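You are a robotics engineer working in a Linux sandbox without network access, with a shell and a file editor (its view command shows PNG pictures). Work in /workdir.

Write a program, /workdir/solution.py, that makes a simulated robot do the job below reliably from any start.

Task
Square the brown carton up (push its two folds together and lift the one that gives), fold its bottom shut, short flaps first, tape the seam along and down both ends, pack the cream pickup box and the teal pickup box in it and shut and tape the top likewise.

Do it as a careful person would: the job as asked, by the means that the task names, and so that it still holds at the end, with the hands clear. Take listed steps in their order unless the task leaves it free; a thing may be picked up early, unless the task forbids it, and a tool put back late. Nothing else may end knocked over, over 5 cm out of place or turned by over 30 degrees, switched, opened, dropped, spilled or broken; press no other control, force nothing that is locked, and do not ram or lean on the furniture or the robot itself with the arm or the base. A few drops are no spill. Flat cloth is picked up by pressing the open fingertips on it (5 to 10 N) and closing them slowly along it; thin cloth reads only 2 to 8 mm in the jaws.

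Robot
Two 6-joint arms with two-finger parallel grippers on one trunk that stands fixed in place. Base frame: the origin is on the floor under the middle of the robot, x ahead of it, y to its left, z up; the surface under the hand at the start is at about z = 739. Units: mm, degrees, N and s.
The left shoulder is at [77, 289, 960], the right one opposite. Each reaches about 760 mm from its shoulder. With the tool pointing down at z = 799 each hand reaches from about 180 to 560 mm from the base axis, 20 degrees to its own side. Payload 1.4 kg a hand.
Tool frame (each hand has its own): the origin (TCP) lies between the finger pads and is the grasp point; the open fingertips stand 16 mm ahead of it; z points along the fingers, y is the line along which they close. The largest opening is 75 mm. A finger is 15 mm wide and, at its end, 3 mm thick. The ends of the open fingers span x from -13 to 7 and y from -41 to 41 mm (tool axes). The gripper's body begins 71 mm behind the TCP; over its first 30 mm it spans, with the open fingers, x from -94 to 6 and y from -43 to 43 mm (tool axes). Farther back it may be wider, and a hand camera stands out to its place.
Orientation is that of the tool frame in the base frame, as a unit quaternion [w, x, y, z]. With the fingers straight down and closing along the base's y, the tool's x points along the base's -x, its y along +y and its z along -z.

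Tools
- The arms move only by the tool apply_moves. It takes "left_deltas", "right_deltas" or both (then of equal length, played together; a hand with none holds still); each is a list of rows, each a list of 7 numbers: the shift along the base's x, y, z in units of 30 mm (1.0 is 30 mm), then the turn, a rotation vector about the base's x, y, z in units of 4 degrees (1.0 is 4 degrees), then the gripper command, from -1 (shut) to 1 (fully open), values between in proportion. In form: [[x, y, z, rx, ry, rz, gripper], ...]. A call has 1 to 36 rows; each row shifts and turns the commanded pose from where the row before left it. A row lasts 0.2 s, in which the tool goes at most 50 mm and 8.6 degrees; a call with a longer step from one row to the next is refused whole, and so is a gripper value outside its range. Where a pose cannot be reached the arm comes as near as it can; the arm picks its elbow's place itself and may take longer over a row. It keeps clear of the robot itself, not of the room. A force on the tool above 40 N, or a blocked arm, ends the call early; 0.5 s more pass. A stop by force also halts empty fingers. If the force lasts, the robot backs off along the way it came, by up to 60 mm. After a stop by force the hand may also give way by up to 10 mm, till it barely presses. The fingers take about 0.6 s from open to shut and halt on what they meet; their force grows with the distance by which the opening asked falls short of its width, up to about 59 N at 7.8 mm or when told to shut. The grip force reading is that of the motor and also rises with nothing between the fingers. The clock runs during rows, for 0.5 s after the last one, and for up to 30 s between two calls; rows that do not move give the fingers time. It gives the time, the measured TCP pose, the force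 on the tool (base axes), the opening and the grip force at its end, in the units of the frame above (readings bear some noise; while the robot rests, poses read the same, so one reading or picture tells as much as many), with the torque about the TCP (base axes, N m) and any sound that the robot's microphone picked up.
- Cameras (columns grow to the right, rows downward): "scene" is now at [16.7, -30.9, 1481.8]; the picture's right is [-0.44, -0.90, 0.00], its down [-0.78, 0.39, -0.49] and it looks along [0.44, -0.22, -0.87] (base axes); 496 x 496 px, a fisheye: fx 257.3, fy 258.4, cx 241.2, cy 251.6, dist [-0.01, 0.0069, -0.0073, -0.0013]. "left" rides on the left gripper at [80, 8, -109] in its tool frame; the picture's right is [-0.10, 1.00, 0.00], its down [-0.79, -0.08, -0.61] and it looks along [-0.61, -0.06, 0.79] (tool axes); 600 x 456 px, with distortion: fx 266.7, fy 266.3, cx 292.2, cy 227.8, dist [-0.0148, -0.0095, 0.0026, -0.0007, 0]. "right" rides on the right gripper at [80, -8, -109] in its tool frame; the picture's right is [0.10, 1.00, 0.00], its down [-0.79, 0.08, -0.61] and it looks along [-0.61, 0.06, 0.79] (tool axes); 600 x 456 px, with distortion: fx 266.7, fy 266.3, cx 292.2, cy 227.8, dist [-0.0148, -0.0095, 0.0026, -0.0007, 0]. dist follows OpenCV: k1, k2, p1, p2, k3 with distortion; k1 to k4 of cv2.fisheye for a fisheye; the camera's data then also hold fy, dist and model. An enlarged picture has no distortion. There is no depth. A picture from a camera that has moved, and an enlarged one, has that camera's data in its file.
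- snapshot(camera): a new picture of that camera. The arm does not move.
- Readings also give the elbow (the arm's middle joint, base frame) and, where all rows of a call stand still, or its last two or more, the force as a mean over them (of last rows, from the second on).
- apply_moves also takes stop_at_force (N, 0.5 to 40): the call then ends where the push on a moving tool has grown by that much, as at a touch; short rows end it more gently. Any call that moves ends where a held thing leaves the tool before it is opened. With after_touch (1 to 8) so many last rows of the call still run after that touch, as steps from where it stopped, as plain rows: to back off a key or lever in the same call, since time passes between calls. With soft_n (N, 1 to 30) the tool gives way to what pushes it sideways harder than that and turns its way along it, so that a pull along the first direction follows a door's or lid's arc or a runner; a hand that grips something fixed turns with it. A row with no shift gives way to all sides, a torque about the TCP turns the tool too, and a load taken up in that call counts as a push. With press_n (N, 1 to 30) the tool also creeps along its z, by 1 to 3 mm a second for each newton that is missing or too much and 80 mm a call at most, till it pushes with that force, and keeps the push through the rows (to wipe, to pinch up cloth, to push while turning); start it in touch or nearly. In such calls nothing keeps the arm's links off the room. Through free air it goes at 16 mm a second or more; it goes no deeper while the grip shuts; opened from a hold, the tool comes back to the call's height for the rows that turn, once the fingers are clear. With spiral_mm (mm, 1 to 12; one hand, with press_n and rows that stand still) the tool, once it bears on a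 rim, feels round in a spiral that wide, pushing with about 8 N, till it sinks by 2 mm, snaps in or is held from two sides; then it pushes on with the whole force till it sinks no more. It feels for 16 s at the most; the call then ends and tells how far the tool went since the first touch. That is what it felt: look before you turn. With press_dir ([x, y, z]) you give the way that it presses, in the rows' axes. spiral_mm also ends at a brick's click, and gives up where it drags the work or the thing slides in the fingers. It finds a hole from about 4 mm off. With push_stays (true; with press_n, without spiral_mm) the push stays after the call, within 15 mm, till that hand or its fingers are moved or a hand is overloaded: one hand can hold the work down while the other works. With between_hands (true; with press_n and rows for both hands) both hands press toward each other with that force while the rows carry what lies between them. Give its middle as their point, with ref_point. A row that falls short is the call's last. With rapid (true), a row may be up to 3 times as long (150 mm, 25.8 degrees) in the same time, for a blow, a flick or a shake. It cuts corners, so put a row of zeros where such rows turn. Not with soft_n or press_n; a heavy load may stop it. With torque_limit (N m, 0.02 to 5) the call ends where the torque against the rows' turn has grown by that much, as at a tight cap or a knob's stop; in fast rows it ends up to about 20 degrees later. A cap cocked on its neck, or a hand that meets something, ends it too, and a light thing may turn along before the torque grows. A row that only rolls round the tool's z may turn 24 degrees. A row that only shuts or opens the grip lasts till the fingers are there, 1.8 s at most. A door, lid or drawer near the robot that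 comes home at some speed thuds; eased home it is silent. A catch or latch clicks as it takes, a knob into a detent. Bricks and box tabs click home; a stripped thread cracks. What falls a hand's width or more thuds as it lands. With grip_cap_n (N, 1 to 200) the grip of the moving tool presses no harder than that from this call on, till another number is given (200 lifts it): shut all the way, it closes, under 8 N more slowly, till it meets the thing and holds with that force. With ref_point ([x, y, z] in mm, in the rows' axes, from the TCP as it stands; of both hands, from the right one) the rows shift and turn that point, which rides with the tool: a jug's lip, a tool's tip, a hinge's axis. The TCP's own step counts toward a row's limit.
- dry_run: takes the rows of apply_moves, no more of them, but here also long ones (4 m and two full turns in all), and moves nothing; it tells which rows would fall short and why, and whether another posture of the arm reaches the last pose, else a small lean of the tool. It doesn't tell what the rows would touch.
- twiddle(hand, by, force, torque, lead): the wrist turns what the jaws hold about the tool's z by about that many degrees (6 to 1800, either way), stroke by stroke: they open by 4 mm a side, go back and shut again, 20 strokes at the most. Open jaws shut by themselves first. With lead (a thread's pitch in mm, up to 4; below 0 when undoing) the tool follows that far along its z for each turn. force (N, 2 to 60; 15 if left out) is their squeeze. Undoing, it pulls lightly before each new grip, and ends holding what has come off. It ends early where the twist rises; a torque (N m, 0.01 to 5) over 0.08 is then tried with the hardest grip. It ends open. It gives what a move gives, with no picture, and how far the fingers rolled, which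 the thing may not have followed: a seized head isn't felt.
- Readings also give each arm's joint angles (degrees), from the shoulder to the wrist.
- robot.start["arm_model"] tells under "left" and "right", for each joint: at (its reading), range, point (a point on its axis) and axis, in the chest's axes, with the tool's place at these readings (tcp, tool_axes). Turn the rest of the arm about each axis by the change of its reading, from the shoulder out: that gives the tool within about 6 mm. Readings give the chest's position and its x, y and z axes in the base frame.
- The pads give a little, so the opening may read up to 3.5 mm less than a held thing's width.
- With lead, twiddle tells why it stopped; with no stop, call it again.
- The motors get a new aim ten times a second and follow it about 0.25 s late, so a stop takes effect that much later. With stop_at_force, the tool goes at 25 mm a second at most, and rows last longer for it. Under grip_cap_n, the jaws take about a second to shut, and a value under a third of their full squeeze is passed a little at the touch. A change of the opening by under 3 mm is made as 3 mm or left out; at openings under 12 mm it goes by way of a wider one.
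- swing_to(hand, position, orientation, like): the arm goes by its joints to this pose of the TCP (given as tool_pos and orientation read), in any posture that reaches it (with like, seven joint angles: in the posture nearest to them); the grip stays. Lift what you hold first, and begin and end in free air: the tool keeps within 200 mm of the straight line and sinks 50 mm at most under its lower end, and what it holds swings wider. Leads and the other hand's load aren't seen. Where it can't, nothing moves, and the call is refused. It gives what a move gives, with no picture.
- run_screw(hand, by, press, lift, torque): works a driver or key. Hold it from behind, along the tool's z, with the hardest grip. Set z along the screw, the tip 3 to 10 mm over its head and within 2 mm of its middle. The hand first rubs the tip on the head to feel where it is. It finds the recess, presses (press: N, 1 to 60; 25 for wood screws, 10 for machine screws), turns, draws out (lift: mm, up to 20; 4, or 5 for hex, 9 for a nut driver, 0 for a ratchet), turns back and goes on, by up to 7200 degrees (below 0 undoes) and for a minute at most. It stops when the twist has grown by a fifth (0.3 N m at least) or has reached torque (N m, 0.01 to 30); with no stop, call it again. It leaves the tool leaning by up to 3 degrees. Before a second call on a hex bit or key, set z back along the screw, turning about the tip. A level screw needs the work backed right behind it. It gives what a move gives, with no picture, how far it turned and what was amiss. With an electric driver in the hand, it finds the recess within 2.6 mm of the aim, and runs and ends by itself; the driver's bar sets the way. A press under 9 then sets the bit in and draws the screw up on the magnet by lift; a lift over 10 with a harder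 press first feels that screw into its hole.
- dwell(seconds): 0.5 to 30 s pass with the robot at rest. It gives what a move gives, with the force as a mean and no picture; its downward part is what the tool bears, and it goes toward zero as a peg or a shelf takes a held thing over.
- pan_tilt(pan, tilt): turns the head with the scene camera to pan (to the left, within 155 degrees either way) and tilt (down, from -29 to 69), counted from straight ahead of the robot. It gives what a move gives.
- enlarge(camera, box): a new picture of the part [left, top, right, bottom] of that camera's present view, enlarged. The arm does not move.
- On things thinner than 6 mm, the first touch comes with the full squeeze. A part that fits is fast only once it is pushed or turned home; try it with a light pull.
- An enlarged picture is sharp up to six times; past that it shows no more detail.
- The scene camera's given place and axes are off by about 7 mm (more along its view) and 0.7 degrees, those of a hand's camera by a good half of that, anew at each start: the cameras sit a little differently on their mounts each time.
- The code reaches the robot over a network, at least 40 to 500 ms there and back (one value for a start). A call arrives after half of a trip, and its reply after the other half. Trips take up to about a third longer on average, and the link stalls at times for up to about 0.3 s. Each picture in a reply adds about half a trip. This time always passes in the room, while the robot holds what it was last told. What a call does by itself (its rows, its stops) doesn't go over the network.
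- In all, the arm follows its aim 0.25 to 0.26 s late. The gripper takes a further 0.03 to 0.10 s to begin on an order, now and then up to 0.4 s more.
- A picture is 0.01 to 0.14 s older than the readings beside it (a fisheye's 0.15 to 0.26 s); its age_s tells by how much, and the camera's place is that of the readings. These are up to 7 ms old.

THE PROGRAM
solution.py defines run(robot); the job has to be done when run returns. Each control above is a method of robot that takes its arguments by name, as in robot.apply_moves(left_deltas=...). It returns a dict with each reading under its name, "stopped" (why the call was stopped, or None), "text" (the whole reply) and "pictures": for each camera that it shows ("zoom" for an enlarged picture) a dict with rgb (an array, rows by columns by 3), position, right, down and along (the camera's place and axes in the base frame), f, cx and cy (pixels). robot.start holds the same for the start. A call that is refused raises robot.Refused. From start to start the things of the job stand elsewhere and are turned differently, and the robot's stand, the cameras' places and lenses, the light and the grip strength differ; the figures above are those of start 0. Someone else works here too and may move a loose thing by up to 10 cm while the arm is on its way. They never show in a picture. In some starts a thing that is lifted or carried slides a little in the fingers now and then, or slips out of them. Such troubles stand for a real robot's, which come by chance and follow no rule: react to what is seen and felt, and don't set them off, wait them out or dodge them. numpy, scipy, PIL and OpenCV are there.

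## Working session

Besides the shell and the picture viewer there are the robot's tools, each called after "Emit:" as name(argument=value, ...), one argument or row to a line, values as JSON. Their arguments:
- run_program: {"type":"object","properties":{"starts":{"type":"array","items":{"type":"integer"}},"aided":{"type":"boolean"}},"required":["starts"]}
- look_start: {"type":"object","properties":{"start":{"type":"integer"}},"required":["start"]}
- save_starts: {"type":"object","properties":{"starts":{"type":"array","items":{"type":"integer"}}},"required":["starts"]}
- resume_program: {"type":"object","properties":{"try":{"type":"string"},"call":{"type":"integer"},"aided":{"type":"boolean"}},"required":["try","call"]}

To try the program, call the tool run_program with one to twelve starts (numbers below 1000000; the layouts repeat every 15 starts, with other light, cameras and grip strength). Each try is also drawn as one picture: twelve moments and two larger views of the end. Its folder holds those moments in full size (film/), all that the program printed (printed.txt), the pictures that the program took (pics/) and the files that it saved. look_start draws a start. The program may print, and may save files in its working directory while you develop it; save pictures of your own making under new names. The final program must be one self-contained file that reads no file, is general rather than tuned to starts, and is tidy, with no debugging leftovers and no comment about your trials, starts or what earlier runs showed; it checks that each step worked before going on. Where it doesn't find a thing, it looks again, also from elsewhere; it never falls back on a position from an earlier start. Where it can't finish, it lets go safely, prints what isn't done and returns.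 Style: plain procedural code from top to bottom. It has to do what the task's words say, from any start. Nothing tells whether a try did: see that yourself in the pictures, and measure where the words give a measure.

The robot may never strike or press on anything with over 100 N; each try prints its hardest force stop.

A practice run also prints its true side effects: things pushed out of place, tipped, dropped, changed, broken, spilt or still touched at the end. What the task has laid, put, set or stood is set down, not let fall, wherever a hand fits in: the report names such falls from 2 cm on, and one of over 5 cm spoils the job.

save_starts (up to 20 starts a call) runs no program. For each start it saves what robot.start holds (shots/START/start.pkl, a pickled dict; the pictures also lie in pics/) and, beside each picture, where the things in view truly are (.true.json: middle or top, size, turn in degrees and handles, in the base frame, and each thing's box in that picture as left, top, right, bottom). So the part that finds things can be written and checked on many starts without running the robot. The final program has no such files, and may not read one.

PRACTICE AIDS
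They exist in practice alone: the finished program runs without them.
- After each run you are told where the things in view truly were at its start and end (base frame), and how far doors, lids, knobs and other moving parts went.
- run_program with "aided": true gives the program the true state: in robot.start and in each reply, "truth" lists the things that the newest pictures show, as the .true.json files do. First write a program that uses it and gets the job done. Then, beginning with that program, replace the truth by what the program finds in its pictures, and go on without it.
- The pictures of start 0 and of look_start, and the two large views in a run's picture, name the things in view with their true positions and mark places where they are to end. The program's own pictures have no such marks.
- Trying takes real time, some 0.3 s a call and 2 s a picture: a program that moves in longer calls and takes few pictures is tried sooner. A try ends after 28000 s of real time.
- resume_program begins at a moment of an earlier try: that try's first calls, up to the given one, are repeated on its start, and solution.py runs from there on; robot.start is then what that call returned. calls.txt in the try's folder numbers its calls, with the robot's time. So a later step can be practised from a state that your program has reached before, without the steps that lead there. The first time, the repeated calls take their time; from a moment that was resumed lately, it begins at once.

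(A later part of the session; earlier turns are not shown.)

Emit:
run_program(
  starts=[35,39,40,42,43,51,53,47],
  aided=true,
)

```text
start 35: the program ran to its end; ended at 944 s after 466 calls; force stops 0; side effects: none; picture: runs/103_start35/film.png
truly, at the start (base frame, mm): brown carton middle [472.0, 170.0, 743.0], turned -86.0 degrees; cream pickup box middle [444.0, -193.0, 758.0], turned -173.0 degrees; brown carton inside top [432.0, 168.0, 815.0], turned -86.0 degrees; teal pickup box middle [463.0, -338.0, 758.0], turned 180.0 degrees; green jack plug middle [567.0, -476.0, 783.0], turned -95.0 degrees; red tape gun middle [544.0, 435.0, 770.0], turned -6.0 degrees; yellow jack plug middle [562.0, -535.0, 783.0], turned -95.0 degrees; brown carton left bottom flap middle [393.0, 195.0, 749.0], turned to 0.0 degrees (shut 90.0, open 0.0); brown carton front bottom flap middle [391.0, 165.0, 743.0], turned to 0.0 degrees (shut 90.0, open 0.0); brown carton left wall middle [470.0, 200.0, 749.0], turned to 2.0 degrees (shut 90.0, open 0.0)
truly, at the end (base frame, mm): brown carton middle [430.0, 7.0, 789.0], turned -149.0 degrees; red tape gun middle [542.0, 439.0, 770.0], turned -6.0 degrees; green jack plug middle [567.0, -476.0, 783.0], turned -95.0 degrees; brown carton back top flap middle [376.0, 101.0, 834.0], turned to 90.4 degrees (shut 90.0, open 0.0); brown carton back wall middle [358.0, 131.0, 789.0], turned to 89.1 degrees (shut 90.0, open 0.0); brown carton left top flap middle [450.0, 104.0, 830.0], turned to 90.0 degrees (shut 90.0, open 0.0); yellow jack plug middle [562.0, -535.0, 783.0], turned -95.0 degrees; brown carton left wall middle [481.0, 121.0, 789.0], turned to 90.9 degrees (shut 90.0, open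 0.0); red jack plug middle [557.0, -595.0, 783.0], turned -95.0 degrees; brown carton front top flap middle [411.0, 37.0, 834.0], turned to 90.0 degrees (shut 90.0, open 0.0); brown carton right top flap middle [337.0, 34.0, 828.0], turned to 93.7 degrees (shut 90.0, open 0.0); brown carton right wall middle [306.0, 17.0, 789.0], turned to 90.9 degrees (shut 90.0, open 0.0); brown carton right bottom flap middle [337.0, 34.0, 747.0], turned to 90.6 degrees (shut 90.0, open 0.0)
truly, parts that move: brown carton left bottom flap turns from 90 (shut) to 0 (open) degrees: 0 at the start, 0 to 168.8 on the way, 89.7 at the end; brown carton front bottom flap turns from 90 (shut) to 0 (open) degrees: 0 at the start, 0 to 90.6 on the way, 90 at the end; brown carton left wall turns from 90 (shut) to 0 (open) degrees: 2 at the start, 2 to 135 on the way, 90.9 at the end; brown carton left top flap turns from 90 (shut) to 0 (open) degrees: 0 at the start, -1.8 to 129.8 on the way, 90 at the end; brown carton front top flap turns from 90 (shut) to 0 (open) degrees: 0 at the start, -2.1 to 90.4 on the way, 90 at the end; brown carton back bottom flap turns from 90 (shut) to 0 (open) degrees: 0 at the start, -1.3 to 90.5 on the way, 90 at the end; brown carton back wall turns from 90 (shut) to 0 (open) degrees: 178 at the start, 45 to 178 on the way, 89.1 at the end; brown carton right bottom flap turns from 90 (shut) to 0 (open) degrees: -0 at the start, -0 to 167.9 on the way, 90.6 at the end
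['The carton is packed, and its bottom and top are shut and taped.']

start 39: the program ran to its end; ended at 981 s after 499 calls; force stops 0; side effects: none; picture: runs/103_start39/film.png
truly, at the start (base frame, mm): cream pickup box middle [405.0, -232.0, 753.0], turned -155.0 degrees; brown carton inside top [458.0, 157.0, 810.0], turned -93.0 degrees; teal pickup box middle [553.0, -161.0, 753.0], turned -46.0 degrees; brown carton front bottom flap middle [416.0, 159.0, 738.0], turned to 0.0 degrees (shut 90.0, open 0.0); brown carton left bottom flap middle [422.0, 189.0, 744.0], turned to 0.0 degrees (shut 90.0, open 0.0); brown carton back bottom flap middle [409.0, 19.0, 747.0], turned to 0.0 degrees (shut 90.0, open 0.0); brown carton right bottom flap middle [411.0, -11.0, 741.0], turned to -0.0 degrees (shut 90.0, open 0.0); green jack plug middle [581.0, -492.0, 778.0], turned -89.0 degrees; yellow jack plug middle [582.0, -552.0, 778.0], turned -89.0 degrees; brown carton left wall middle [499.0, 185.0, 744.0], turned to 2.0 degrees (shut 90.0, open 0.0); brown carton back wall middle [490.0, 15.0, 747.0], turned to 178.0 degrees (shut 90.0, open 0.0); brown carton right wall middle [489.0, -15.0, 741.0], turned to 2.0 degrees (shut 90.0, open 0.0); brown carton left top flap middle [576.0, 181.0, 744.0], turned to 0.0 degrees (shut 90.0, open 0.0); brown carton front top flap middle [579.0, 151.0, 738.0], turned to 0.0 degrees (shut 90.0, open 0.0); red tape gun middle [449.0, 382.0, 765.0], turned -9.0 degrees; brown carton back top flap middle [571.0, 11.0, 747.0], turned to 0.0 degrees (shut 90.0, open 0.0)
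truly, at the end (base frame, mm): brown carton middle [432.0, -1.0, 784.0], turned -150.0 degrees; brown carton inside top [396.0, 61.0, 744.0], turned -150.0 degrees; red tape gun middle [460.0, 383.0, 765.0], turned -9.0 degrees; brown carton back top flap middle [380.0, 94.0, 829.0], turned to 90.4 degrees (shut 90.0, open 0.0); brown carton back wall middle [362.0, 125.0, 784.0], turned to 88.8 degrees (shut 90.0, open 0.0); green jack plug middle [581.0, -492.0, 778.0], turned -89.0 degrees; brown carton left top flap middle [454.0, 96.0, 826.0], turned to 90.0 degrees (shut 90.0, open 0.0); brown carton left wall middle [485.0, 113.0, 784.0], turned to 91.2 degrees (shut 90.0, open 0.0); yellow jack plug middle [582.0, -552.0, 778.0], turned -89.0 degrees; brown carton front top flap middle [414.0, 30.0, 829.0], turned to 90.1 degrees (shut 90.0, open 0.0); brown carton back bottom flap middle [380.0, 94.0, 738.0], turned to 90.0 degrees (shut 90.0, open 0.0); brown carton right top flap middle [340.0, 28.0, 823.0], turned to 93.5 degrees (shut 90.0, open 0.0); red jack plug middle [584.0, -612.0, 778.0], turned -89.0 degrees; brown carton right wall middle [309.0, 11.0, 784.0], turned to 91.2 degrees (shut 90.0, open 0.0); brown carton right bottom flap middle [340.0, 28.0, 742.0], turned to 90.7 degrees (shut 90.0, open 0.0)
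truly, parts that move: brown carton front bottom flap turns from 90 (shut) to 0 (open) degrees: 0 at the start, 0 to 90.6 on the way, 90 at the end; brown carton left bottom flap turns from 90 (shut) to 0 (open) degrees: 0 at the start, 0 to 168.8 on the way, 89.7 at the end; brown carton back bottom flap turns from 90 (shut) to 0 (open) degrees: 0 at the start, -1.3 to 90.5 on the way, 90 at the end; brown carton right bottom flap turns from 90 (shut) to 0 (open) degrees: -0 at the start, -0 to 168.3 on the way, 90.7 at the end; brown carton left wall turns from 90 (shut) to 0 (open) degrees: 2 at the start, 2 to 135 on the way, 91.2 at the end; brown carton back wall turns from 90 (shut) to 0 (open) degrees: 178 at the start, 45 to 178 on the way, 88.8 at the end; brown carton right wall turns from 90 (shut) to 0 (open) degrees: 2 at the start, 2 to 92.6 on the way, 91.2 at the end; brown carton left top flap turns from 90 (shut) to 0 (open) degrees: 0 at the start, -1.7 to 130.7 on the way, 90 at the end
['The carton is packed, and its bottom and top are shut and taped.']

start 40: the program ran to its end; ended at 969 s after 473 calls; force stops 0; side effects: none; picture: runs/103_start40/film.png
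truly, at the start (base frame, mm): cream pickup box middle [462.0, -88.0, 752.0], turned -40.0 degrees; brown carton inside top [431.0, 255.0, 808.0], turned -109.0 degrees; teal pickup box middle [635.0, -78.0, 752.0], turned -175.0 degrees; red jack plug middle [593.0, -466.0, 776.0], turned -88.0 degrees; yellow jack plug middle [590.0, -406.0, 776.0], turned -88.0 degrees; brown carton back bottom flap middle [346.0, 136.0, 745.0], turned to 0.0 degrees (shut 90.0, open 0.0); brown carton front bottom flap middle [391.0, 268.0, 736.0], turned to 0.0 degrees (shut 90.0, open 0.0); brown carton left bottom flap middle [405.0, 295.0, 742.0], turned to 0.0 degrees (shut 90.0, open 0.0); green jack plug middle [588.0, -346.0, 776.0], turned -88.0 degrees; brown carton back wall middle [423.0, 110.0, 745.0], turned to 178.0 degrees (shut 90.0, open 0.0); brown carton left wall middle [478.0, 270.0, 742.0], turned to 2.0 degrees (shut 90.0, open 0.0); brown carton back top flap middle [500.0, 83.0, 745.0], turned to 0.0 degrees (shut 90.0, open 0.0); brown carton left top flap middle [551.0, 245.0, 742.0], turned to 0.0 degrees (shut 90.0, open 0.0); brown carton front top flap middle [545.0, 216.0, 736.0], turned to 0.0 degrees (shut 90.0, open 0.0); brown carton right top flap middle [487.0, 56.0, 739.0], turned to -0.0 degrees (shut 90.0, open 0.0)
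truly, at the end (base frame, mm): brown carton middle [420.0, 3.0, 782.0], turned -149.0 degrees; brown carton back top flap middle [367.0, 97.0, 827.0], turned to 90.4 degrees (shut 90.0, open 0.0); green jack plug middle [588.0, -346.0, 776.0], turned -88.0 degrees; brown carton left top flap middle [440.0, 100.0, 824.0], turned to 90.0 degrees (shut 90.0, open 0.0); brown carton back wall middle [348.0, 128.0, 782.0], turned to 88.6 degrees (shut 90.0, open 0.0); yellow jack plug middle [590.0, -406.0, 776.0], turned -88.0 degrees; red jack plug middle [593.0, -466.0, 776.0], turned -88.0 degrees; brown carton left wall middle [471.0, 118.0, 782.0], turned to 91.4 degrees (shut 90.0, open 0.0); red tape gun middle [494.0, 566.0, 763.0], turned -1.0 degrees; brown carton front top flap middle [401.0, 33.0, 828.0], turned to 89.8 degrees (shut 90.0, open 0.0); brown carton right top flap middle [328.0, 30.0, 821.0], turned to 93.5 degrees (shut 90.0, open 0.0); brown carton right wall middle [297.0, 13.0, 782.0], turned to 91.4 degrees (shut 90.0, open 0.0); brown carton right bottom flap middle [328.0, 30.0, 740.0], turned to 90.5 degrees (shut 90.0, open 0.0)
truly, parts that move: brown carton back bottom flap turns from 90 (shut) to 0 (open) degrees: 0 at the start, -1.3 to 90.5 on the way, 90 at the end; brown carton front bottom flap turns from 90 (shut) to 0 (open) degrees: 0 at the start, 0 to 90.5 on the way, 90 at the end; brown carton left bottom flap turns from 90 (shut) to 0 (open) degrees: 0 at the start, 0 to 168.8 on the way, 89.7 at the end; brown carton back wall turns from 90 (shut) to 0 (open) degrees: 178 at the start, 45 to 178 on the way, 88.6 at the end; brown carton left wall turns from 90 (shut) to 0 (open) degrees: 2 at the start, 2 to 135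 on the way, 91.4 at the end; brown carton back top flap turns from 90 (shut) to 0 (open) degrees: 0 at the start, 0 to 90.4 on the way, 90.4 at the end; brown carton left top flap turns from 90 (shut) to 0 (open) degrees: 0 at the start, -2 to 129.6 on the way, 90 at the end; brown carton front top flap turns from 90 (shut) to 0 (open) degrees: 0 at the start, -2.6 to 90.5 on the way, 89.8 at the end
['The carton is packed, and its bottom and top are shut and taped.']

start 42: the program ran to its end; ended at 1214 s after 497 calls; force stops 0; side effects: none; picture: runs/103_start42/film.png
truly, at the start (base frame, mm): brown carton middle [443.0, 45.0, 736.0], turned -7.0 degrees; cream pickup box middle [455.0, -342.0, 752.0], turned -180.0 degrees; brown carton inside top [438.0, 5.0, 808.0], turned -7.0 degrees; teal pickup box middle [573.0, -234.0, 752.0], turned 100.0 degrees; brown carton left wall middle [413.0, 48.0, 743.0], turned to 2.0 degrees (shut 90.0, open 0.0); brown carton left top flap middle [423.0, 125.0, 743.0], turned to 0.0 degrees (shut 90.0, open 0.0); brown carton front top flap middle [453.0, 125.0, 736.0], turned to 0.0 degrees (shut 90.0, open 0.0); brown carton left bottom flap middle [404.0, -28.0, 743.0], turned to 0.0 degrees (shut 90.0, open 0.0); brown carton front bottom flap middle [433.0, -36.0, 736.0], turned to 0.0 degrees (shut 90.0, open 0.0); brown carton back wall middle [582.0, 28.0, 745.0], turned to 178.0 degrees (shut 90.0, open 0.0); brown carton back top flap middle [592.0, 108.0, 745.0], turned to 0.0 degrees (shut 90.0, open 0.0); brown carton back bottom flap middle [572.0, -53.0, 745.0], turned to 0.0 degrees (shut 90.0, open 0.0); red tape gun middle [519.0, 301.0, 764.0], turned -1.0 degrees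; brown carton right bottom flap middle [602.0, -53.0, 739.0], turned to -0.0 degrees (shut 90.0, open 0.0); green jack plug middle [592.0, -498.0, 777.0], turned -92.0 degrees; yellow jack plug middle [590.0, -558.0, 777.0], turned -92.0 degrees
truly, at the end (base frame, mm): brown carton middle [422.0, 1.0, 782.0], turned -147.0 degrees; red tape gun middle [520.0, 302.0, 764.0], turned -1.0 degrees; brown carton back top flap middle [367.0, 93.0, 827.0], turned to 90.4 degrees (shut 90.0, open 0.0); brown carton left top flap middle [439.0, 100.0, 824.0], turned to 90.0 degrees (shut 90.0, open 0.0); brown carton back wall middle [348.0, 123.0, 782.0], turned to 88.0 degrees (shut 90.0, open 0.0); brown carton left wall middle [470.0, 118.0, 782.0], turned to 92.0 degrees (shut 90.0, open 0.0); green jack plug middle [592.0, -498.0, 777.0], turned -92.0 degrees; brown carton front top flap middle [403.0, 30.0, 828.0], turned to 89.9 degrees (shut 90.0, open 0.0); yellow jack plug middle [590.0, -558.0, 777.0], turned -92.0 degrees; brown carton back bottom flap middle [367.0, 93.0, 736.0], turned to 90.0 degrees (shut 90.0, open 0.0); brown carton right top flap middle [330.0, 24.0, 820.0], turned to 95.9 degrees (shut 90.0, open 0.0); red jack plug middle [588.0, -618.0, 777.0], turned -92.0 degrees; brown carton right wall middle [300.0, 6.0, 782.0], turned to 92.0 degrees (shut 90.0, open 0.0); brown carton right bottom flap middle [330.0, 24.0, 742.0], turned to 92.7 degrees (shut 90.0, open 0.0)
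truly, parts that move: brown carton left wall turns from 90 (shut) to 0 (open) degrees: 2 at the start, 2 to 135 on the way, 92 at the end; brown carton left top flap turns from 90 (shut) to 0 (open) degrees: 0 at the start, -1.9 to 129.8 on the way, 90 at the end; brown carton front top flap turns from 90 (shut) to 0 (open) degrees: 0 at the start, -1.3 to 90.4 on the way, 89.9 at the end; brown carton left bottom flap turns from 90 (shut) to 0 (open) degrees: 0 at the start, 0 to 169.4 on the way, 89.7 at the end; brown carton front bottom flap turns from 90 (shut) to 0 (open) degrees: 0 at the start, 0 to 90.6 on the way, 90 at the end; brown carton back wall turns from 90 (shut) to 0 (open) degrees: 178 at the start, 45 to 178 on the way, 88 at the end; brown carton back top flap turns from 90 (shut) to 0 (open) degrees: 0 at the start, -0.1 to 90.4 on the way, 90.4 at the end; brown carton back bottom flap turns from 90 (shut) to 0 (open) degrees: 0 at the start, -1.2 to 90.5 on the way, 90 at the end
['The carton is packed, and its bottom and top are shut and taped.']

start 43: the program ran to its end; ended at 1325 s after 574 calls; force stops 1, the hardest at 40 N; side effects: none; picture: runs/103_start43/film.png
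truly, at the start (base frame, mm): cream pickup box middle [262.0, -176.0, 751.0], turned 126.0 degrees; brown carton inside top [417.0, 132.0, 807.0], turned -88.0 degrees; teal pickup box middle [430.0, -233.0, 751.0], turned -36.0 degrees; brown carton left bottom flap middle [379.0, 161.0, 741.0], turned to 0.0 degrees (shut 90.0, open 0.0); brown carton front bottom flap middle [376.0, 131.0, 735.0], turned to 0.0 degrees (shut 90.0, open 0.0); brown carton back bottom flap middle [380.0, -9.0, 744.0], turned to 0.0 degrees (shut 90.0, open 0.0); brown carton left wall middle [456.0, 163.0, 741.0], turned to 2.0 degrees (shut 90.0, open 0.0); brown carton back wall middle [461.0, -7.0, 744.0], turned to 178.0 degrees (shut 90.0, open 0.0); brown carton left top flap middle [534.0, 165.0, 741.0], turned to 0.0 degrees (shut 90.0, open 0.0); brown carton front top flap middle [538.0, 135.0, 735.0], turned to 0.0 degrees (shut 90.0, open 0.0); brown carton back top flap middle [542.0, -5.0, 744.0], turned to 0.0 degrees (shut 90.0, open 0.0); red tape gun middle [407.0, 404.0, 762.0], turned -18.0 degrees; carton leaflet middle [722.0, 48.0, 866.0], turned -84.0 degrees; green jack plug middle [517.0, -457.0, 775.0], turned -88.0 degrees
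truly, at the end (base frame, mm): brown carton middle [425.0, 4.0, 781.0], turned -147.0 degrees; red tape gun middle [411.0, 405.0, 762.0], turned -17.0 degrees; green jack plug middle [517.0, -457.0, 775.0], turned -88.0 degrees; yellow jack plug middle [519.0, -517.0, 775.0], turned -88.0 degrees; brown carton back top flap middle [371.0, 98.0, 826.0], turned to 90.4 degrees (shut 90.0, open 0.0); brown carton left top flap middle [444.0, 103.0, 822.0], turned to 90.0 degrees (shut 90.0, open 0.0); brown carton back wall middle [352.0, 128.0, 781.0], turned to 88.2 degrees (shut 90.0, open 0.0); red jack plug middle [520.0, -577.0, 775.0], turned -88.0 degrees; brown carton left wall middle [474.0, 121.0, 781.0], turned to 91.8 degrees (shut 90.0, open 0.0); brown carton front top flap middle [406.0, 35.0, 826.0], turned to 90.1 degrees (shut 90.0, open 0.0); brown carton back bottom flap middle [371.0, 98.0, 735.0], turned to 90.0 degrees (shut 90.0, open 0.0); brown carton right top flap middle [333.0, 30.0, 819.0], turned to 94.8 degrees (shut 90.0, open 0.0); brown carton right wall middle [303.0, 12.0, 781.0], turned to 91.8 degrees (shut 90.0, open 0.0)
truly, parts that move: brown carton left bottom flap turns from 90 (shut) to 0 (open) degrees: 0 at the start, 0 to 168.6 on the way, 89.7 at the end; brown carton front bottom flap turns from 90 (shut) to 0 (open) degrees: 0 at the start, 0 to 90.6 on the way, 90 at the end; brown carton back bottom flap turns from 90 (shut) to 0 (open) degrees: 0 at the start, -1.3 to 90.5 on the way, 90 at the end; brown carton left wall turns from 90 (shut) to 0 (open) degrees: 2 at the start, 2 to 135 on the way, 91.8 at the end; brown carton back wall turns from 90 (shut) to 0 (open) degrees: 178 at the start, 45 to 178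 on the way, 88.2 at the end; brown carton left top flap turns from 90 (shut) to 0 (open) degrees: 0 at the start, -1.8 to 128.2 on the way, 90 at the end; brown carton front top flap turns from 90 (shut) to 0 (open) degrees: 0 at the start, -2.6 to 90.4 on the way, 90.1 at the end; brown carton back top flap turns from 90 (shut) to 0 (open) degrees: 0 at the start, -1.9 to 90.4 on the way, 90.4 at the end
['The carton is packed, and its bottom and top are shut and taped.']

start 51: the program ran to its end; ended at 1871 s after 858 calls; force stops 3, the hardest at 43 N; side effects: none; picture: runs/103_start51/film.png
truly, at the start (base frame, mm): cream pickup box middle [389.0, -229.0, 766.0], turned -162.0 degrees; brown carton inside top [372.0, 163.0, 822.0], turned -76.0 degrees; teal pickup box middle [500.0, -225.0, 766.0], turned 55.0 degrees; brown carton left bottom flap middle [328.0, 184.0, 756.0], turned to 0.0 degrees (shut 90.0, open 0.0); brown carton left wall middle [403.0, 202.0, 756.0], turned to 2.0 degrees (shut 90.0, open 0.0); brown carton front bottom flap middle [331.0, 153.0, 750.0], turned to 0.0 degrees (shut 90.0, open 0.0); brown carton left top flap middle [478.0, 220.0, 756.0], turned to 0.0 degrees (shut 90.0, open 0.0); brown carton front top flap middle [489.0, 192.0, 750.0], turned to 0.0 degrees (shut 90.0, open 0.0); brown carton back bottom flap middle [364.0, 17.0, 759.0], turned to 0.0 degrees (shut 90.0, open 0.0); brown carton back wall middle [443.0, 37.0, 759.0], turned to 178.0 degrees (shut 90.0, open 0.0); brown carton back top flap middle [522.0, 56.0, 759.0], turned to 0.0 degrees (shut 90.0, open 0.0); red tape gun middle [405.0, 518.0, 777.0], turned -8.0 degrees; carton leaflet middle [758.0, 216.0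, 881.0], turned -88.0 degrees; green jack plug middle [556.0, -353.0, 790.0], turned -88.0 degrees
truly, at the end (base frame, mm): brown carton middle [380.0, 54.0, 796.0], turned -149.0 degrees; cream pickup box middle [345.0, 76.0, 772.0], turned -148.0 degrees; brown carton inside top [342.0, 115.0, 756.0], turned -149.0 degrees; teal pickup box middle [373.0, 159.0, 773.0], turned 30.0 degrees; brown carton back top flap middle [304.0, 175.0, 877.0], turned to 0.7 degrees (shut 90.0, open 0.0); red tape gun middle [396.0, 487.0, 777.0], turned -28.0 degrees; brown carton left top flap middle [400.0, 150.0, 847.0], turned to 74.1 degrees (shut 90.0, open 0.0); green jack plug middle [556.0, -353.0, 790.0], turned -88.0 degrees; yellow jack plug middle [558.0, -413.0, 790.0], turned -88.0 degrees; brown carton left wall middle [429.0, 168.0, 796.0], turned to 89.6 degrees (shut 90.0, open 0.0); brown carton back wall middle [304.0, 176.0, 796.0], turned to 90.4 degrees (shut 90.0, open 0.0); red jack plug middle [561.0, -473.0, 790.0], turned -88.0 degrees; brown carton front top flap middle [379.0, 54.0, 877.0], turned to 1.0 degrees (shut 90.0, open 0.0); brown carton left bottom flap middle [398.0, 149.0, 754.0], turned to 89.7 degrees (shut 90.0, open 0.0); brown carton right top flap middle [284.0, 80.0, 847.0], turned to 75.5 degrees (shut 90.0, open 0.0); brown carton back bottom flap middle [323.0, 145.0, 750.0], turned to 89.9 degrees (shut 90.0, open 0.0)
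truly, parts that move: brown carton left bottom flap turns from 90 (shut) to 0 (open) degrees: 0 at the start, 0 to 168.2 on the way, 89.7 at the end; brown carton left wall turns from 90 (shut) to 0 (open) degrees: 2 at the start, 2 to 135 on the way, 89.6 at the end; brown carton front bottom flap turns from 90 (shut) to 0 (open) degrees: 0 at the start, 0 to 90.6 on the way, 89.9 at the end; brown carton left top flap turns from 90 (shut) to 0 (open) degrees: 0 at the start, -1.7 to 130.9 on the way, 74.1 at the end; brown carton front top flap turns from 90 (shut) to 0 (open) degrees: 0 at the start, -2.4 to 13.6 on the way, 1 at the end; brown carton back bottom flap turns from 90 (shut) to 0 (open) degrees: 0 at the start, -1.2 to 90.1 on the way, 89.9 at the end; brown carton back wall turns from 90 (shut) to 0 (open) degrees: 178 at the start, 45 to 178 on the way, 90.4 at the end; brown carton back top flap turns from 90 (shut) to 0 (open) degrees: 0 at the start, -14.7 to 11.7 on the way, 0.7 at the end
['Stopped, because the carton could not be turned. Not done: shutting and taping its top; putting the tape gun back.']

start 53: the program ran to its end; ended at 1222 s after 498 calls; force stops 0; side effects: none; picture: runs/103_start53/film.png
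truly, at the start (base frame, mm): brown carton middle [405.0, 64.0, 741.0], turned -67.0 degrees; cream pickup box middle [472.0, -240.0, 757.0], turned -120.0 degrees; brown carton inside top [369.0, 48.0, 813.0], turned -67.0 degrees; teal pickup box middle [336.0, -205.0, 757.0], turned -79.0 degrees; brown carton left bottom flap middle [322.0, 60.0, 747.0], turned to 0.0 degrees (shut 90.0, open 0.0); brown carton left wall middle [393.0, 91.0, 747.0], turned to 2.0 degrees (shut 90.0, open 0.0); brown carton front bottom flap middle [331.0, 31.0, 741.0], turned to 0.0 degrees (shut 90.0, open 0.0); brown carton left top flap middle [464.0, 122.0, 747.0], turned to 0.0 degrees (shut 90.0, open 0.0); brown carton front top flap middle [480.0, 96.0, 741.0], turned to 0.0 degrees (shut 90.0, open 0.0); brown carton back bottom flap middle [386.0, -97.0, 750.0], turned to 0.0 degrees (shut 90.0, open 0.0); brown carton back wall middle [461.0, -65.0, 750.0], turned to 178.0 degrees (shut 90.0, open 0.0); brown carton back top flap middle [535.0, -32.0, 750.0], turned to 0.0 degrees (shut 90.0, open 0.0); red tape gun middle [522.0, 296.0, 768.0], turned -10.0 degrees; green jack plug middle [594.0, -518.0, 781.0], turned -92.0 degrees
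truly, at the end (base frame, mm): brown carton middle [430.0, -6.0, 786.0], turned -151.0 degrees; red tape gun middle [518.0, 293.0, 768.0], turned -11.0 degrees; brown carton back top flap middle [378.0, 89.0, 832.0], turned to 90.4 degrees (shut 90.0, open 0.0); brown carton back wall middle [360.0, 120.0, 786.0], turned to 89.6 degrees (shut 90.0, open 0.0); brown carton left top flap middle [452.0, 90.0, 828.0], turned to 90.0 degrees (shut 90.0, open 0.0); brown carton left wall middle [484.0, 107.0, 786.0], turned to 90.4 degrees (shut 90.0, open 0.0); green jack plug middle [594.0, -518.0, 781.0], turned -92.0 degrees; brown carton front top flap middle [412.0, 25.0, 832.0], turned to 89.8 degrees (shut 90.0, open 0.0); brown carton right top flap middle [337.0, 24.0, 825.0], turned to 95.5 degrees (shut 90.0, open 0.0); brown carton back bottom flap middle [378.0, 89.0, 741.0], turned to 90.0 degrees (shut 90.0, open 0.0); yellow jack plug middle [592.0, -578.0, 781.0], turned -92.0 degrees; red jack plug middle [590.0, -638.0, 781.0], turned -92.0 degrees; brown carton right wall middle [306.0, 7.0, 786.0], turned to 90.4 degrees (shut 90.0, open 0.0); brown carton right bottom flap middle [338.0, 24.0, 745.0], turned to 90.1 degrees (shut 90.0, open 0.0)
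truly, parts that move: brown carton left bottom flap turns from 90 (shut) to 0 (open) degrees: 0 at the start, 0 to 168.1 on the way, 89.7 at the end; brown carton left wall turns from 90 (shut) to 0 (open) degrees: 2 at the start, 2 to 135 on the way, 90.4 at the end; brown carton front bottom flap turns from 90 (shut) to 0 (open) degrees: 0 at the start, 0 to 90.9 on the way, 90 at the end; brown carton left top flap turns from 90 (shut) to 0 (open) degrees: 0 at the start, -1.8 to 129.7 on the way, 90 at the end; brown carton front top flap turns from 90 (shut) to 0 (open) degrees: 0 at the start, -2.2 to 90.4 on the way, 89.8 at the end; brown carton back bottom flap turns from 90 (shut) to 0 (open) degrees: 0 at the start, -1.2 to 90.5 on the way, 90 at the end; brown carton back wall turns from 90 (shut) to 0 (open) degrees: 178 at the start, 45 to 178 on the way, 89.6 at the end; brown carton back top flap turns from 90 (shut) to 0 (open) degrees: 0 at the start, -0.4 to 90.4 on the way, 90.4 at the end
['The carton is packed, and its bottom and top are shut and taped.']

start 47: the program ran to its end; ended at 995 s after 476 calls; force stops 0; side effects: none; picture: runs/103_start47/film.png
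truly, at the start (base frame, mm): brown carton middle [443.0, 168.0, 743.0], turned -96.0 degrees; cream pickup box middle [421.0, -252.0, 760.0], turned -9.0 degrees; brown carton inside top [404.0, 172.0, 815.0], turned -96.0 degrees; teal pickup box middle [476.0, -116.0, 760.0], turned 0.0 degrees; brown carton right bottom flap middle [349.0, 7.0, 746.0], turned to -0.0 degrees (shut 90.0, open 0.0); brown carton back bottom flap middle [348.0, 37.0, 752.0], turned to 0.0 degrees (shut 90.0, open 0.0); brown carton right wall middle [426.0, -1.0, 746.0], turned to 2.0 degrees (shut 90.0, open 0.0); red tape gun middle [449.0, 524.0, 771.0], turned 9.0 degrees; brown carton back wall middle [429.0, 29.0, 752.0], turned to 178.0 degrees (shut 90.0, open 0.0); brown carton back top flap middle [510.0, 21.0, 752.0], turned to 0.0 degrees (shut 90.0, open 0.0); brown carton left bottom flap middle [369.0, 206.0, 750.0], turned to 0.0 degrees (shut 90.0, open 0.0); brown carton front bottom flap middle [362.0, 176.0, 743.0], turned to 0.0 degrees (shut 90.0, open 0.0); brown carton left wall middle [446.0, 198.0, 750.0], turned to 2.0 degrees (shut 90.0, open 0.0)
truly, at the end (base frame, mm): brown carton middle [423.0, 1.0, 789.0], turned -150.0 degrees; red tape gun middle [447.0, 519.0, 771.0], turned 11.0 degrees; brown carton back top flap middle [371.0, 95.0, 835.0], turned to 90.4 degrees (shut 90.0, open 0.0); brown carton back wall middle [353.0, 126.0, 789.0], turned to 89.4 degrees (shut 90.0, open 0.0); brown carton left top flap middle [445.0, 97.0, 831.0], turned to 90.0 degrees (shut 90.0, open 0.0); green jack plug middle [621.0, -380.0, 784.0], turned -85.0 degrees; brown carton left wall middle [476.0, 114.0, 789.0], turned to 90.6 degrees (shut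 90.0, open 0.0); yellow jack plug middle [626.0, -439.0, 784.0], turned -85.0 degrees; red jack plug middle [631.0, -499.0, 784.0], turned -85.0 degrees; brown carton front top flap middle [405.0, 32.0, 835.0], turned to 89.9 degrees (shut 90.0, open 0.0); brown carton right top flap middle [331.0, 30.0, 828.0], turned to 94.3 degrees (shut 90.0, open 0.0); brown carton right wall middle [300.0, 13.0, 789.0], turned to 90.6 degrees (shut 90.0, open 0.0); brown carton right bottom flap middle [331.0, 30.0, 747.0], turned to 89.7 degrees (shut 90.0, open 0.0); brown carton front bottom flap middle [405.0, 32.0, 743.0], turned to 90.0 degrees (shut 90.0, open 0.0)
truly, parts that move: brown carton right bottom flap turns from 90 (shut) to 0 (open) degrees: -0 at the start, -0 to 168.8 on the way, 89.7 at the end; brown carton back bottom flap turns from 90 (shut) to 0 (open) degrees: 0 at the start, -1.2 to 90.4 on the way, 90 at the end; brown carton right wall turns from 90 (shut) to 0 (open) degrees: 2 at the start, 2 to 135 on the way, 90.6 at the end; brown carton back wall turns from 90 (shut) to 0 (open) degrees: 178 at the start, 45 to 178 on the way, 89.4 at the end; brown carton back top flap turns from 90 (shut) to 0 (open) degrees: 0 at the start, 0 to 90.4 on the way, 90.4 at the end; brown carton left bottom flap turns from 90 (shut) to 0 (open) degrees: 0 at the start, 0 to 168.8 on the way, 89.7 at the end; brown carton front bottom flap turns from 90 (shut) to 0 (open) degrees: 0 at the start, 0 to 90.7 on the way, 90 at the end; brown carton left wall turns from 90 (shut) to 0 (open) degrees: 2 at the start, 2 to 135 on the way, 90.6 at the end
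['The carton is packed, and its bottom and top are shut and taped.']
```

```bash
cd /workdir/dev; python3 dg.py 103_start51 | cut -c1-330; python3 dg.py 103_start43 | cut -c1-330; python3 dg.py 103 | grep -v "^103" | wc -l
```

```text
103_start51 mv:gun@48 mv:cream@121 mv:teal@150 slide@179 part@208 ob@251 up@301 SHORT@331 c@360 long@383 hold@426 r r r r r rr rrr r r r r S gun [ 8.2  1.7 -0.9 -1.8] T38 T27 c@559 c@582 c@606 in:cream@631 c@676 in:teal@700 settle_boxes@739 SHORT@766 c@793 long@817 trap@817 c@891 
   !!! reach (-3, 'left', 4, ([-26., 11., 121., 19., -45., 121.])) [('carry_by_end_walls', 1410), ('fly', 30 | 
   !!! back_out t913 carton has moved | 
   !! t919 left hand : row 1 joint 6 at its end ; short by 4 mm and 4 degrees) | 
   !! t924 right hand : row 1 joint 6 at its end ; short by 6 mm and 8 degrees) | 
   !! t925 right hand : row 1 joint 6 at its end ; short by 2 mm and 3 degrees) | 
   !! t926 right hand : row 1 joint 6 at its end ; short by 3 mm and 3 degrees) | 
   !! t927 right hand : row 1 joint 6 at its end ; short by 7 mm and 2 degrees) | 
   !! t928 right hand : row 2 joint 6 at its end ; short by 14 mm and 1 degrees) | c@940 
   !!! reach (-35, 'left', 4, ([ -13., -27., 160.,  31., -50., -153.])) [('carry_by_end_walls', 1410), ('fly | 
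   !! t955 left hand : row 1 joint 6 at its end ; short by 9 mm and 6 degrees) | 
   !!! reach (-51, 'left', 2, ([ -25.,  22., 167., -37., -45., -169.])) [('carry_by_end_walls', 1413), ('mov | ~ 
   !! t962 left hand : row 1 joint 6 at its end ; short by 11 mm and 2 degrees) | ~ 
   !! t963 left hand : row 1 joint 6 at its end ; short by 5 mm and 2 degrees) | ~ 
   !! t964 stopped in row 3 (left hand): was blocked (arm near other arm)  | 
   !!! back_out t964 an arm stopped in row 3 (left hand): was blocked (ar | c@977 
   !!! reach (-61, 'left', 4, ([ -22., -19., 155.,  18., -47., -179.])) [('carry_by_end_walls', 1410), ('fly | ~ 
   !!! reach (-53, 'left', 2, ([-30., 23., 159., -34., -43., 171.])) [('carry_by_end_walls', 1413), ('move_b | ~ ~ ~ ~ ~ 
   !!! reach (-53, 'left', 0, ([-30., 23., 159., -34., -43., 171.])) [('carry_by_end_walls', 1414), ('move_b | ~ ~ ~ ~ ~ ~ ~ ~ 
   !! t1004 stopped in row 1 (left hand): was blocked (forearm on other arm)  | 
   !!! back_out t1004 an arm stopped in row 1 (left hand): was blocked (fo | ~ ~ c@1020 
   !!! reach (-48, 'left', 4, ([-28., -1., 141.,  9., -44., 166.])) [('carry_by_end_walls', 1410), ('fly', 3 | 
   !!! back_out t1034 carton has moved | 
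   !! t1040 left hand : row 1 joint 6 at its end ; short by 3 mm and 6 degrees) | ~ c@1056 ~ ~ ~ ~ 
   !!! reach (-38, 'left', 3, ([-36., 25., 147., -30., -39., 156.])) [('carry_by_end_walls', 1414), ('move_b | ~ ~ ~ c@1082 hold@1105 
   !!! back_out t1113 carton has moved | c@1126 
   !!! reach (-54, 'left', 4, ([ -25., -13., 153.,  11., -45., -172.])) [('carry_by_end_walls', 1410), ('fly | 
   !! t1144 left hand : row 1 joint 6 at its end ; short by 6 mm and 7 degrees) | 
   !!! reach (-62, 'left', 0, ([-32., 27., 153., -34., -42., 180.])) [('carry_by_end_walls', 1413), ('move_b | 
   !! t1150 left hand : row 2 joint 6 at its end ; short by 4 mm and 8 degrees) | 
   !! t1151 left hand : row 1 joint 6 at its end ; short by 5 mm and 2 degrees) | 
   !! t1151 stopped in row 2 (left hand): was blocked (arm near other arm)  | 
   !!! back_out t1151 an arm stopped in row 2 (left hand): was blocked (ar | c@1163 
   !!! reach (-56, 'left', 4, ([-28., -6., 146.,  8., -44., 174.])) [('carry_by_end_walls', 1410), ('fly', 3 | 
   !! t1175 left hand : row 1 joint 6 at its end ; short by 2 mm and 7 degrees) | 
   !!! reach (-50, 'left', 2, ([-33., 28., 146., -29., -41., 168.])) [('carry_by_end_walls', 1413), ('move_b | 
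   !! t1178 stopped in row 11 (left hand): force on tool passed its limit at 43 N  | 
   !!! back_out t1178 an arm stopped in row 11 (left hand): force on tool | ~ ~ 
   !! t1186 stopped in row 4 (right hand): force on tool passed its limit at 40 N  | 
   !!! back_out t1186 an arm stopped in row 4 (right hand): force on tool | c@1199 
   !!! reach (-52, 'left', 4, ([-28.,  1., 139.,  8., -44., 170.])) [('carry_by_end_walls', 1410), ('fly', 3 | 
   !! t1210 left hand : row 1 joint 6 at its end ; short by 2 mm and 6 degrees) | 
   !!! reach (-47, 'left', 2, ([-33., 31., 139., -24., -41., 165.])) [('carry_by_end_walls', 1413), ('move_b | 
   !! t1213 stopped in row 12 (left hand): force on tool passed its limit at 43 N  | 
   !!! back_out t1213 an arm stopped in row 12 (left hand): force on tool | ~ ~ c@1227 
   !!! reach (-49, 'left', 4, ([-28., 10., 129., 10., -44., 167.])) [('carry_by_end_walls', 1410), ('fly', 3 | 
   !! t1238 left hand : row 1 joint 6 at its end ; short by 3 mm and 6 degrees) | 
   !!! reach (-44, 'left', 2, ([-32., 35., 128., -17., -42., 162.])) [('carry_by_end_walls', 1413), ('move_b | ~ ~ ~ 
   !!! reach (-44, 'left', 0, ([-32., 35., 128., -17., -42., 162.])) [('carry_by_end_walls', 1414), ('move_b | ~ ~ ~ ~ ~ ~ ~ ~ 
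   !!! reach (-60, 'right', 0, ([ 29., 46., 136., -73., 33., 178.])) [('carry_by_end_walls', 1415), ('move_b | ~ ~ ~ 
   !!! back_out t1251 an arm stopped in row 1 (left hand): was blocked (ha | ~ ~ c@1265 
   !!! reach (-43, 'left', 4, ([-32., 20., 116., 10., -42., 161.])) [('carry_by_end_walls', 1410), ('fly', 3 | 
   !! t1276 left hand : row 1 joint 6 at its end ; short by 4 mm and 6 degrees) | 
   !!! reach (-39, 'left', 2, ([-35., 42., 114., -12., -40., 157.])) [('carry_by_end_walls', 1413), ('move_b | 
   !! t1277 left hand : row 1 joint 6 at its end ; short by 7 mm and 1 degrees) | 
   !! t1278 left hand : row 1 joint 6 at its end ; short by 7 mm and 2 degrees) | ~ 
   !! t1279 left hand : row 1 joint 6 at its end ; short by 7 mm and 2 degrees) | ~ 
   !!! reach (-39, 'left', 0, ([-35., 42., 114., -12., -40., 157.])) [('carry_by_end_walls', 1414), ('move_b | 
   !! t1280 left hand : row 1 joint 6 at its end ; short by 12 mm and 3 degrees) | ~ 
   !! t1281 left hand : row 1 joint 6 at its end ; short by 6 mm and 1 degrees) | ~ ~ 
   !! t1286 right hand : row 18 joint 6 at its end ; short by 2 mm and 7 degrees) | 
   !! t1287 right hand : row 1 joint 6 at its end ; short by 8 mm and 2 degrees) | 
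   !!! reach (-45, 'right', 0, ([ 26., 42., 145., -64., 43., 163.])) [('carry_by_end_walls', 1415), ('move_b | 
   !! t1288 right hand : row 1 joint 6 at its end ; short by 8 mm and 2 degrees) | 
   !! t1289 right hand : row 1 joint 6 at its end ; short by 9 mm and 2 degrees) | 
   !! t1290 right hand : row 1 joint 6 at its end ; short by 7 mm and 2 degrees) | c@1296 
   !!! reach (-35, 'left', 4, ([ 20., 71., 21., 111., -48., 47.])) [('carry_by_end_walls', 1410), ('fly', 30 | 
   !! t1304 left hand : row 1 joint 4 at its end ; short by 10 mm and 4 degrees) | long@1319 trap@1319 c@1393 long@1419 trap@1419 c@1494 long@1520 trap@1520 c@1594 
   !!! reach (-3, 'left', 4, ([-26., 10., 121., 19., -45., 121.])) [('carry_by_end_walls', 1410), ('fly', 30 | 
   !! t1622 right hand : row 1 joint 6 at its end ; short by 28 mm and 7 degrees) | 
   !!! back_out t1634 carton has moved | c@1639 
   !!! reach (-2, 'left', 4, ([-26., 10., 121., 19., -45., 120.])) [('carry_by_end_walls', 1410), ('fly', 30 | 
   !! t1656 right hand : row 1 joint 6 at its end ; short by 32 mm and 7 degrees) | 
   !!! back_out t1662 carton has moved | c@1669 
   !!! reach (-2, 'left', 4, ([-26., 10., 121., 19., -45., 120.])) [('carry_by_end_walls', 1410), ('fly', 30 | 
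   !! t1688 right hand : row 1 joint 6 at its end ; short by 31 mm and 7 degrees) | 
   !!! back_out t1694 carton has moved | c@1701 
   !!! reach (-2, 'left', 4, ([-26., 10., 121., 19., -45., 120.])) [('carry_by_end_walls', 1410), ('fly', 30 | 
   !! t1720 right hand : row 1 joint 6 at its end ; short by 31 mm and 6 degrees) | 
   !!! back_out t1726 carton has moved | c@1734 
   !!! reach (-2, 'left', 4, ([-26., 10., 121., 19., -45., 120.])) [('carry_by_end_walls', 1410), ('fly', 30 | 
   !! t1752 right hand : row 1 joint 6 at its end ; short by 33 mm and 7 degrees) | 
   !!! back_out t1758 carton has moved | c@1766 
   !!! reach (-2, 'left', 4, ([-26., 10., 121., 19., -45., 120.])) [('carry_by_end_walls', 1410), ('fly', 30 | 
   !! t1784 left hand : row 1 joint 6 at its end ; short by 11 mm and 2 degrees) | 
   !! t1784 right hand : row 1 joint 6 at its end ; short by 30 mm and 6 degrees) | 
   !!! back_out t1790 carton has moved | c@1798 
   !!! reach (-3, 'left', 4, ([-26., 10., 121., 19., -45., 121.])) [('carry_by_end_walls', 1410), ('fly', 30 | 
   !! t1816 right hand : row 1 joint 6 at its end ; short by 33 mm and 6 degrees) | 
   !!! back_out t1822 carton has moved | c@1830 
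   !!! reach (-2, 'left', 4, ([-26., 10., 121., 19., -45., 120.])) [('carry_by_end_walls', 1410), ('fly', 30 | 
   !! t1849 right hand : row 1 joint 6 at its end ; short by 30 mm and 6 degrees) | 
   !!! back_out t1855 carton has moved | Stopped, because the carton could not be turned. Not done: shutting an 
   !!! back_out t1863 carton could not be turned |
103_start43 mv:gun@56 mv:teal@134 mv:cream@164 slide@197 part@227 ob@274 up@328 SHORT@360 c@390 long@415 hold@461 r r r r r rr rrr r r r S T35 T17 c@602 c@627 c@651 in:cream@679 c@729 in:teal@754 
   !! t769 stopped in row 5 (right hand): held thing left tool  | 
   !!! back_out t769 an arm stopped in row 5 (right hand): held thing left th | 
   !!! not seen inside | in:teal@799 SHORT@847 c@876 long@901 trap@901 hold@976 
   !! t1017 stopped in row 4 (left hand): held thing left tool  | 
   !!! back_out t1017 an arm stopped in row 4 (left hand): held thing left the | T[0,6,34,1,-3,-4,-4,-22,-23,-26,-28,-7,-4,-3,-2,-2] c@1030 c@1058 hold@1105 
   !! t1134 stopped in row 1 (left hand): force on tool passed its limit at 40 N  | 
   !!! back_out t1134 an arm stopped in row 1 (left hand): force on tool p | T[0,10,33,2,-3,-4,-5,-21,-23,-27,-28,-9,-4,-5,-3,-2] hold@1147 r r r r r rr rr r r rSr rS T30 T9 mv:gun@1298
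108
```

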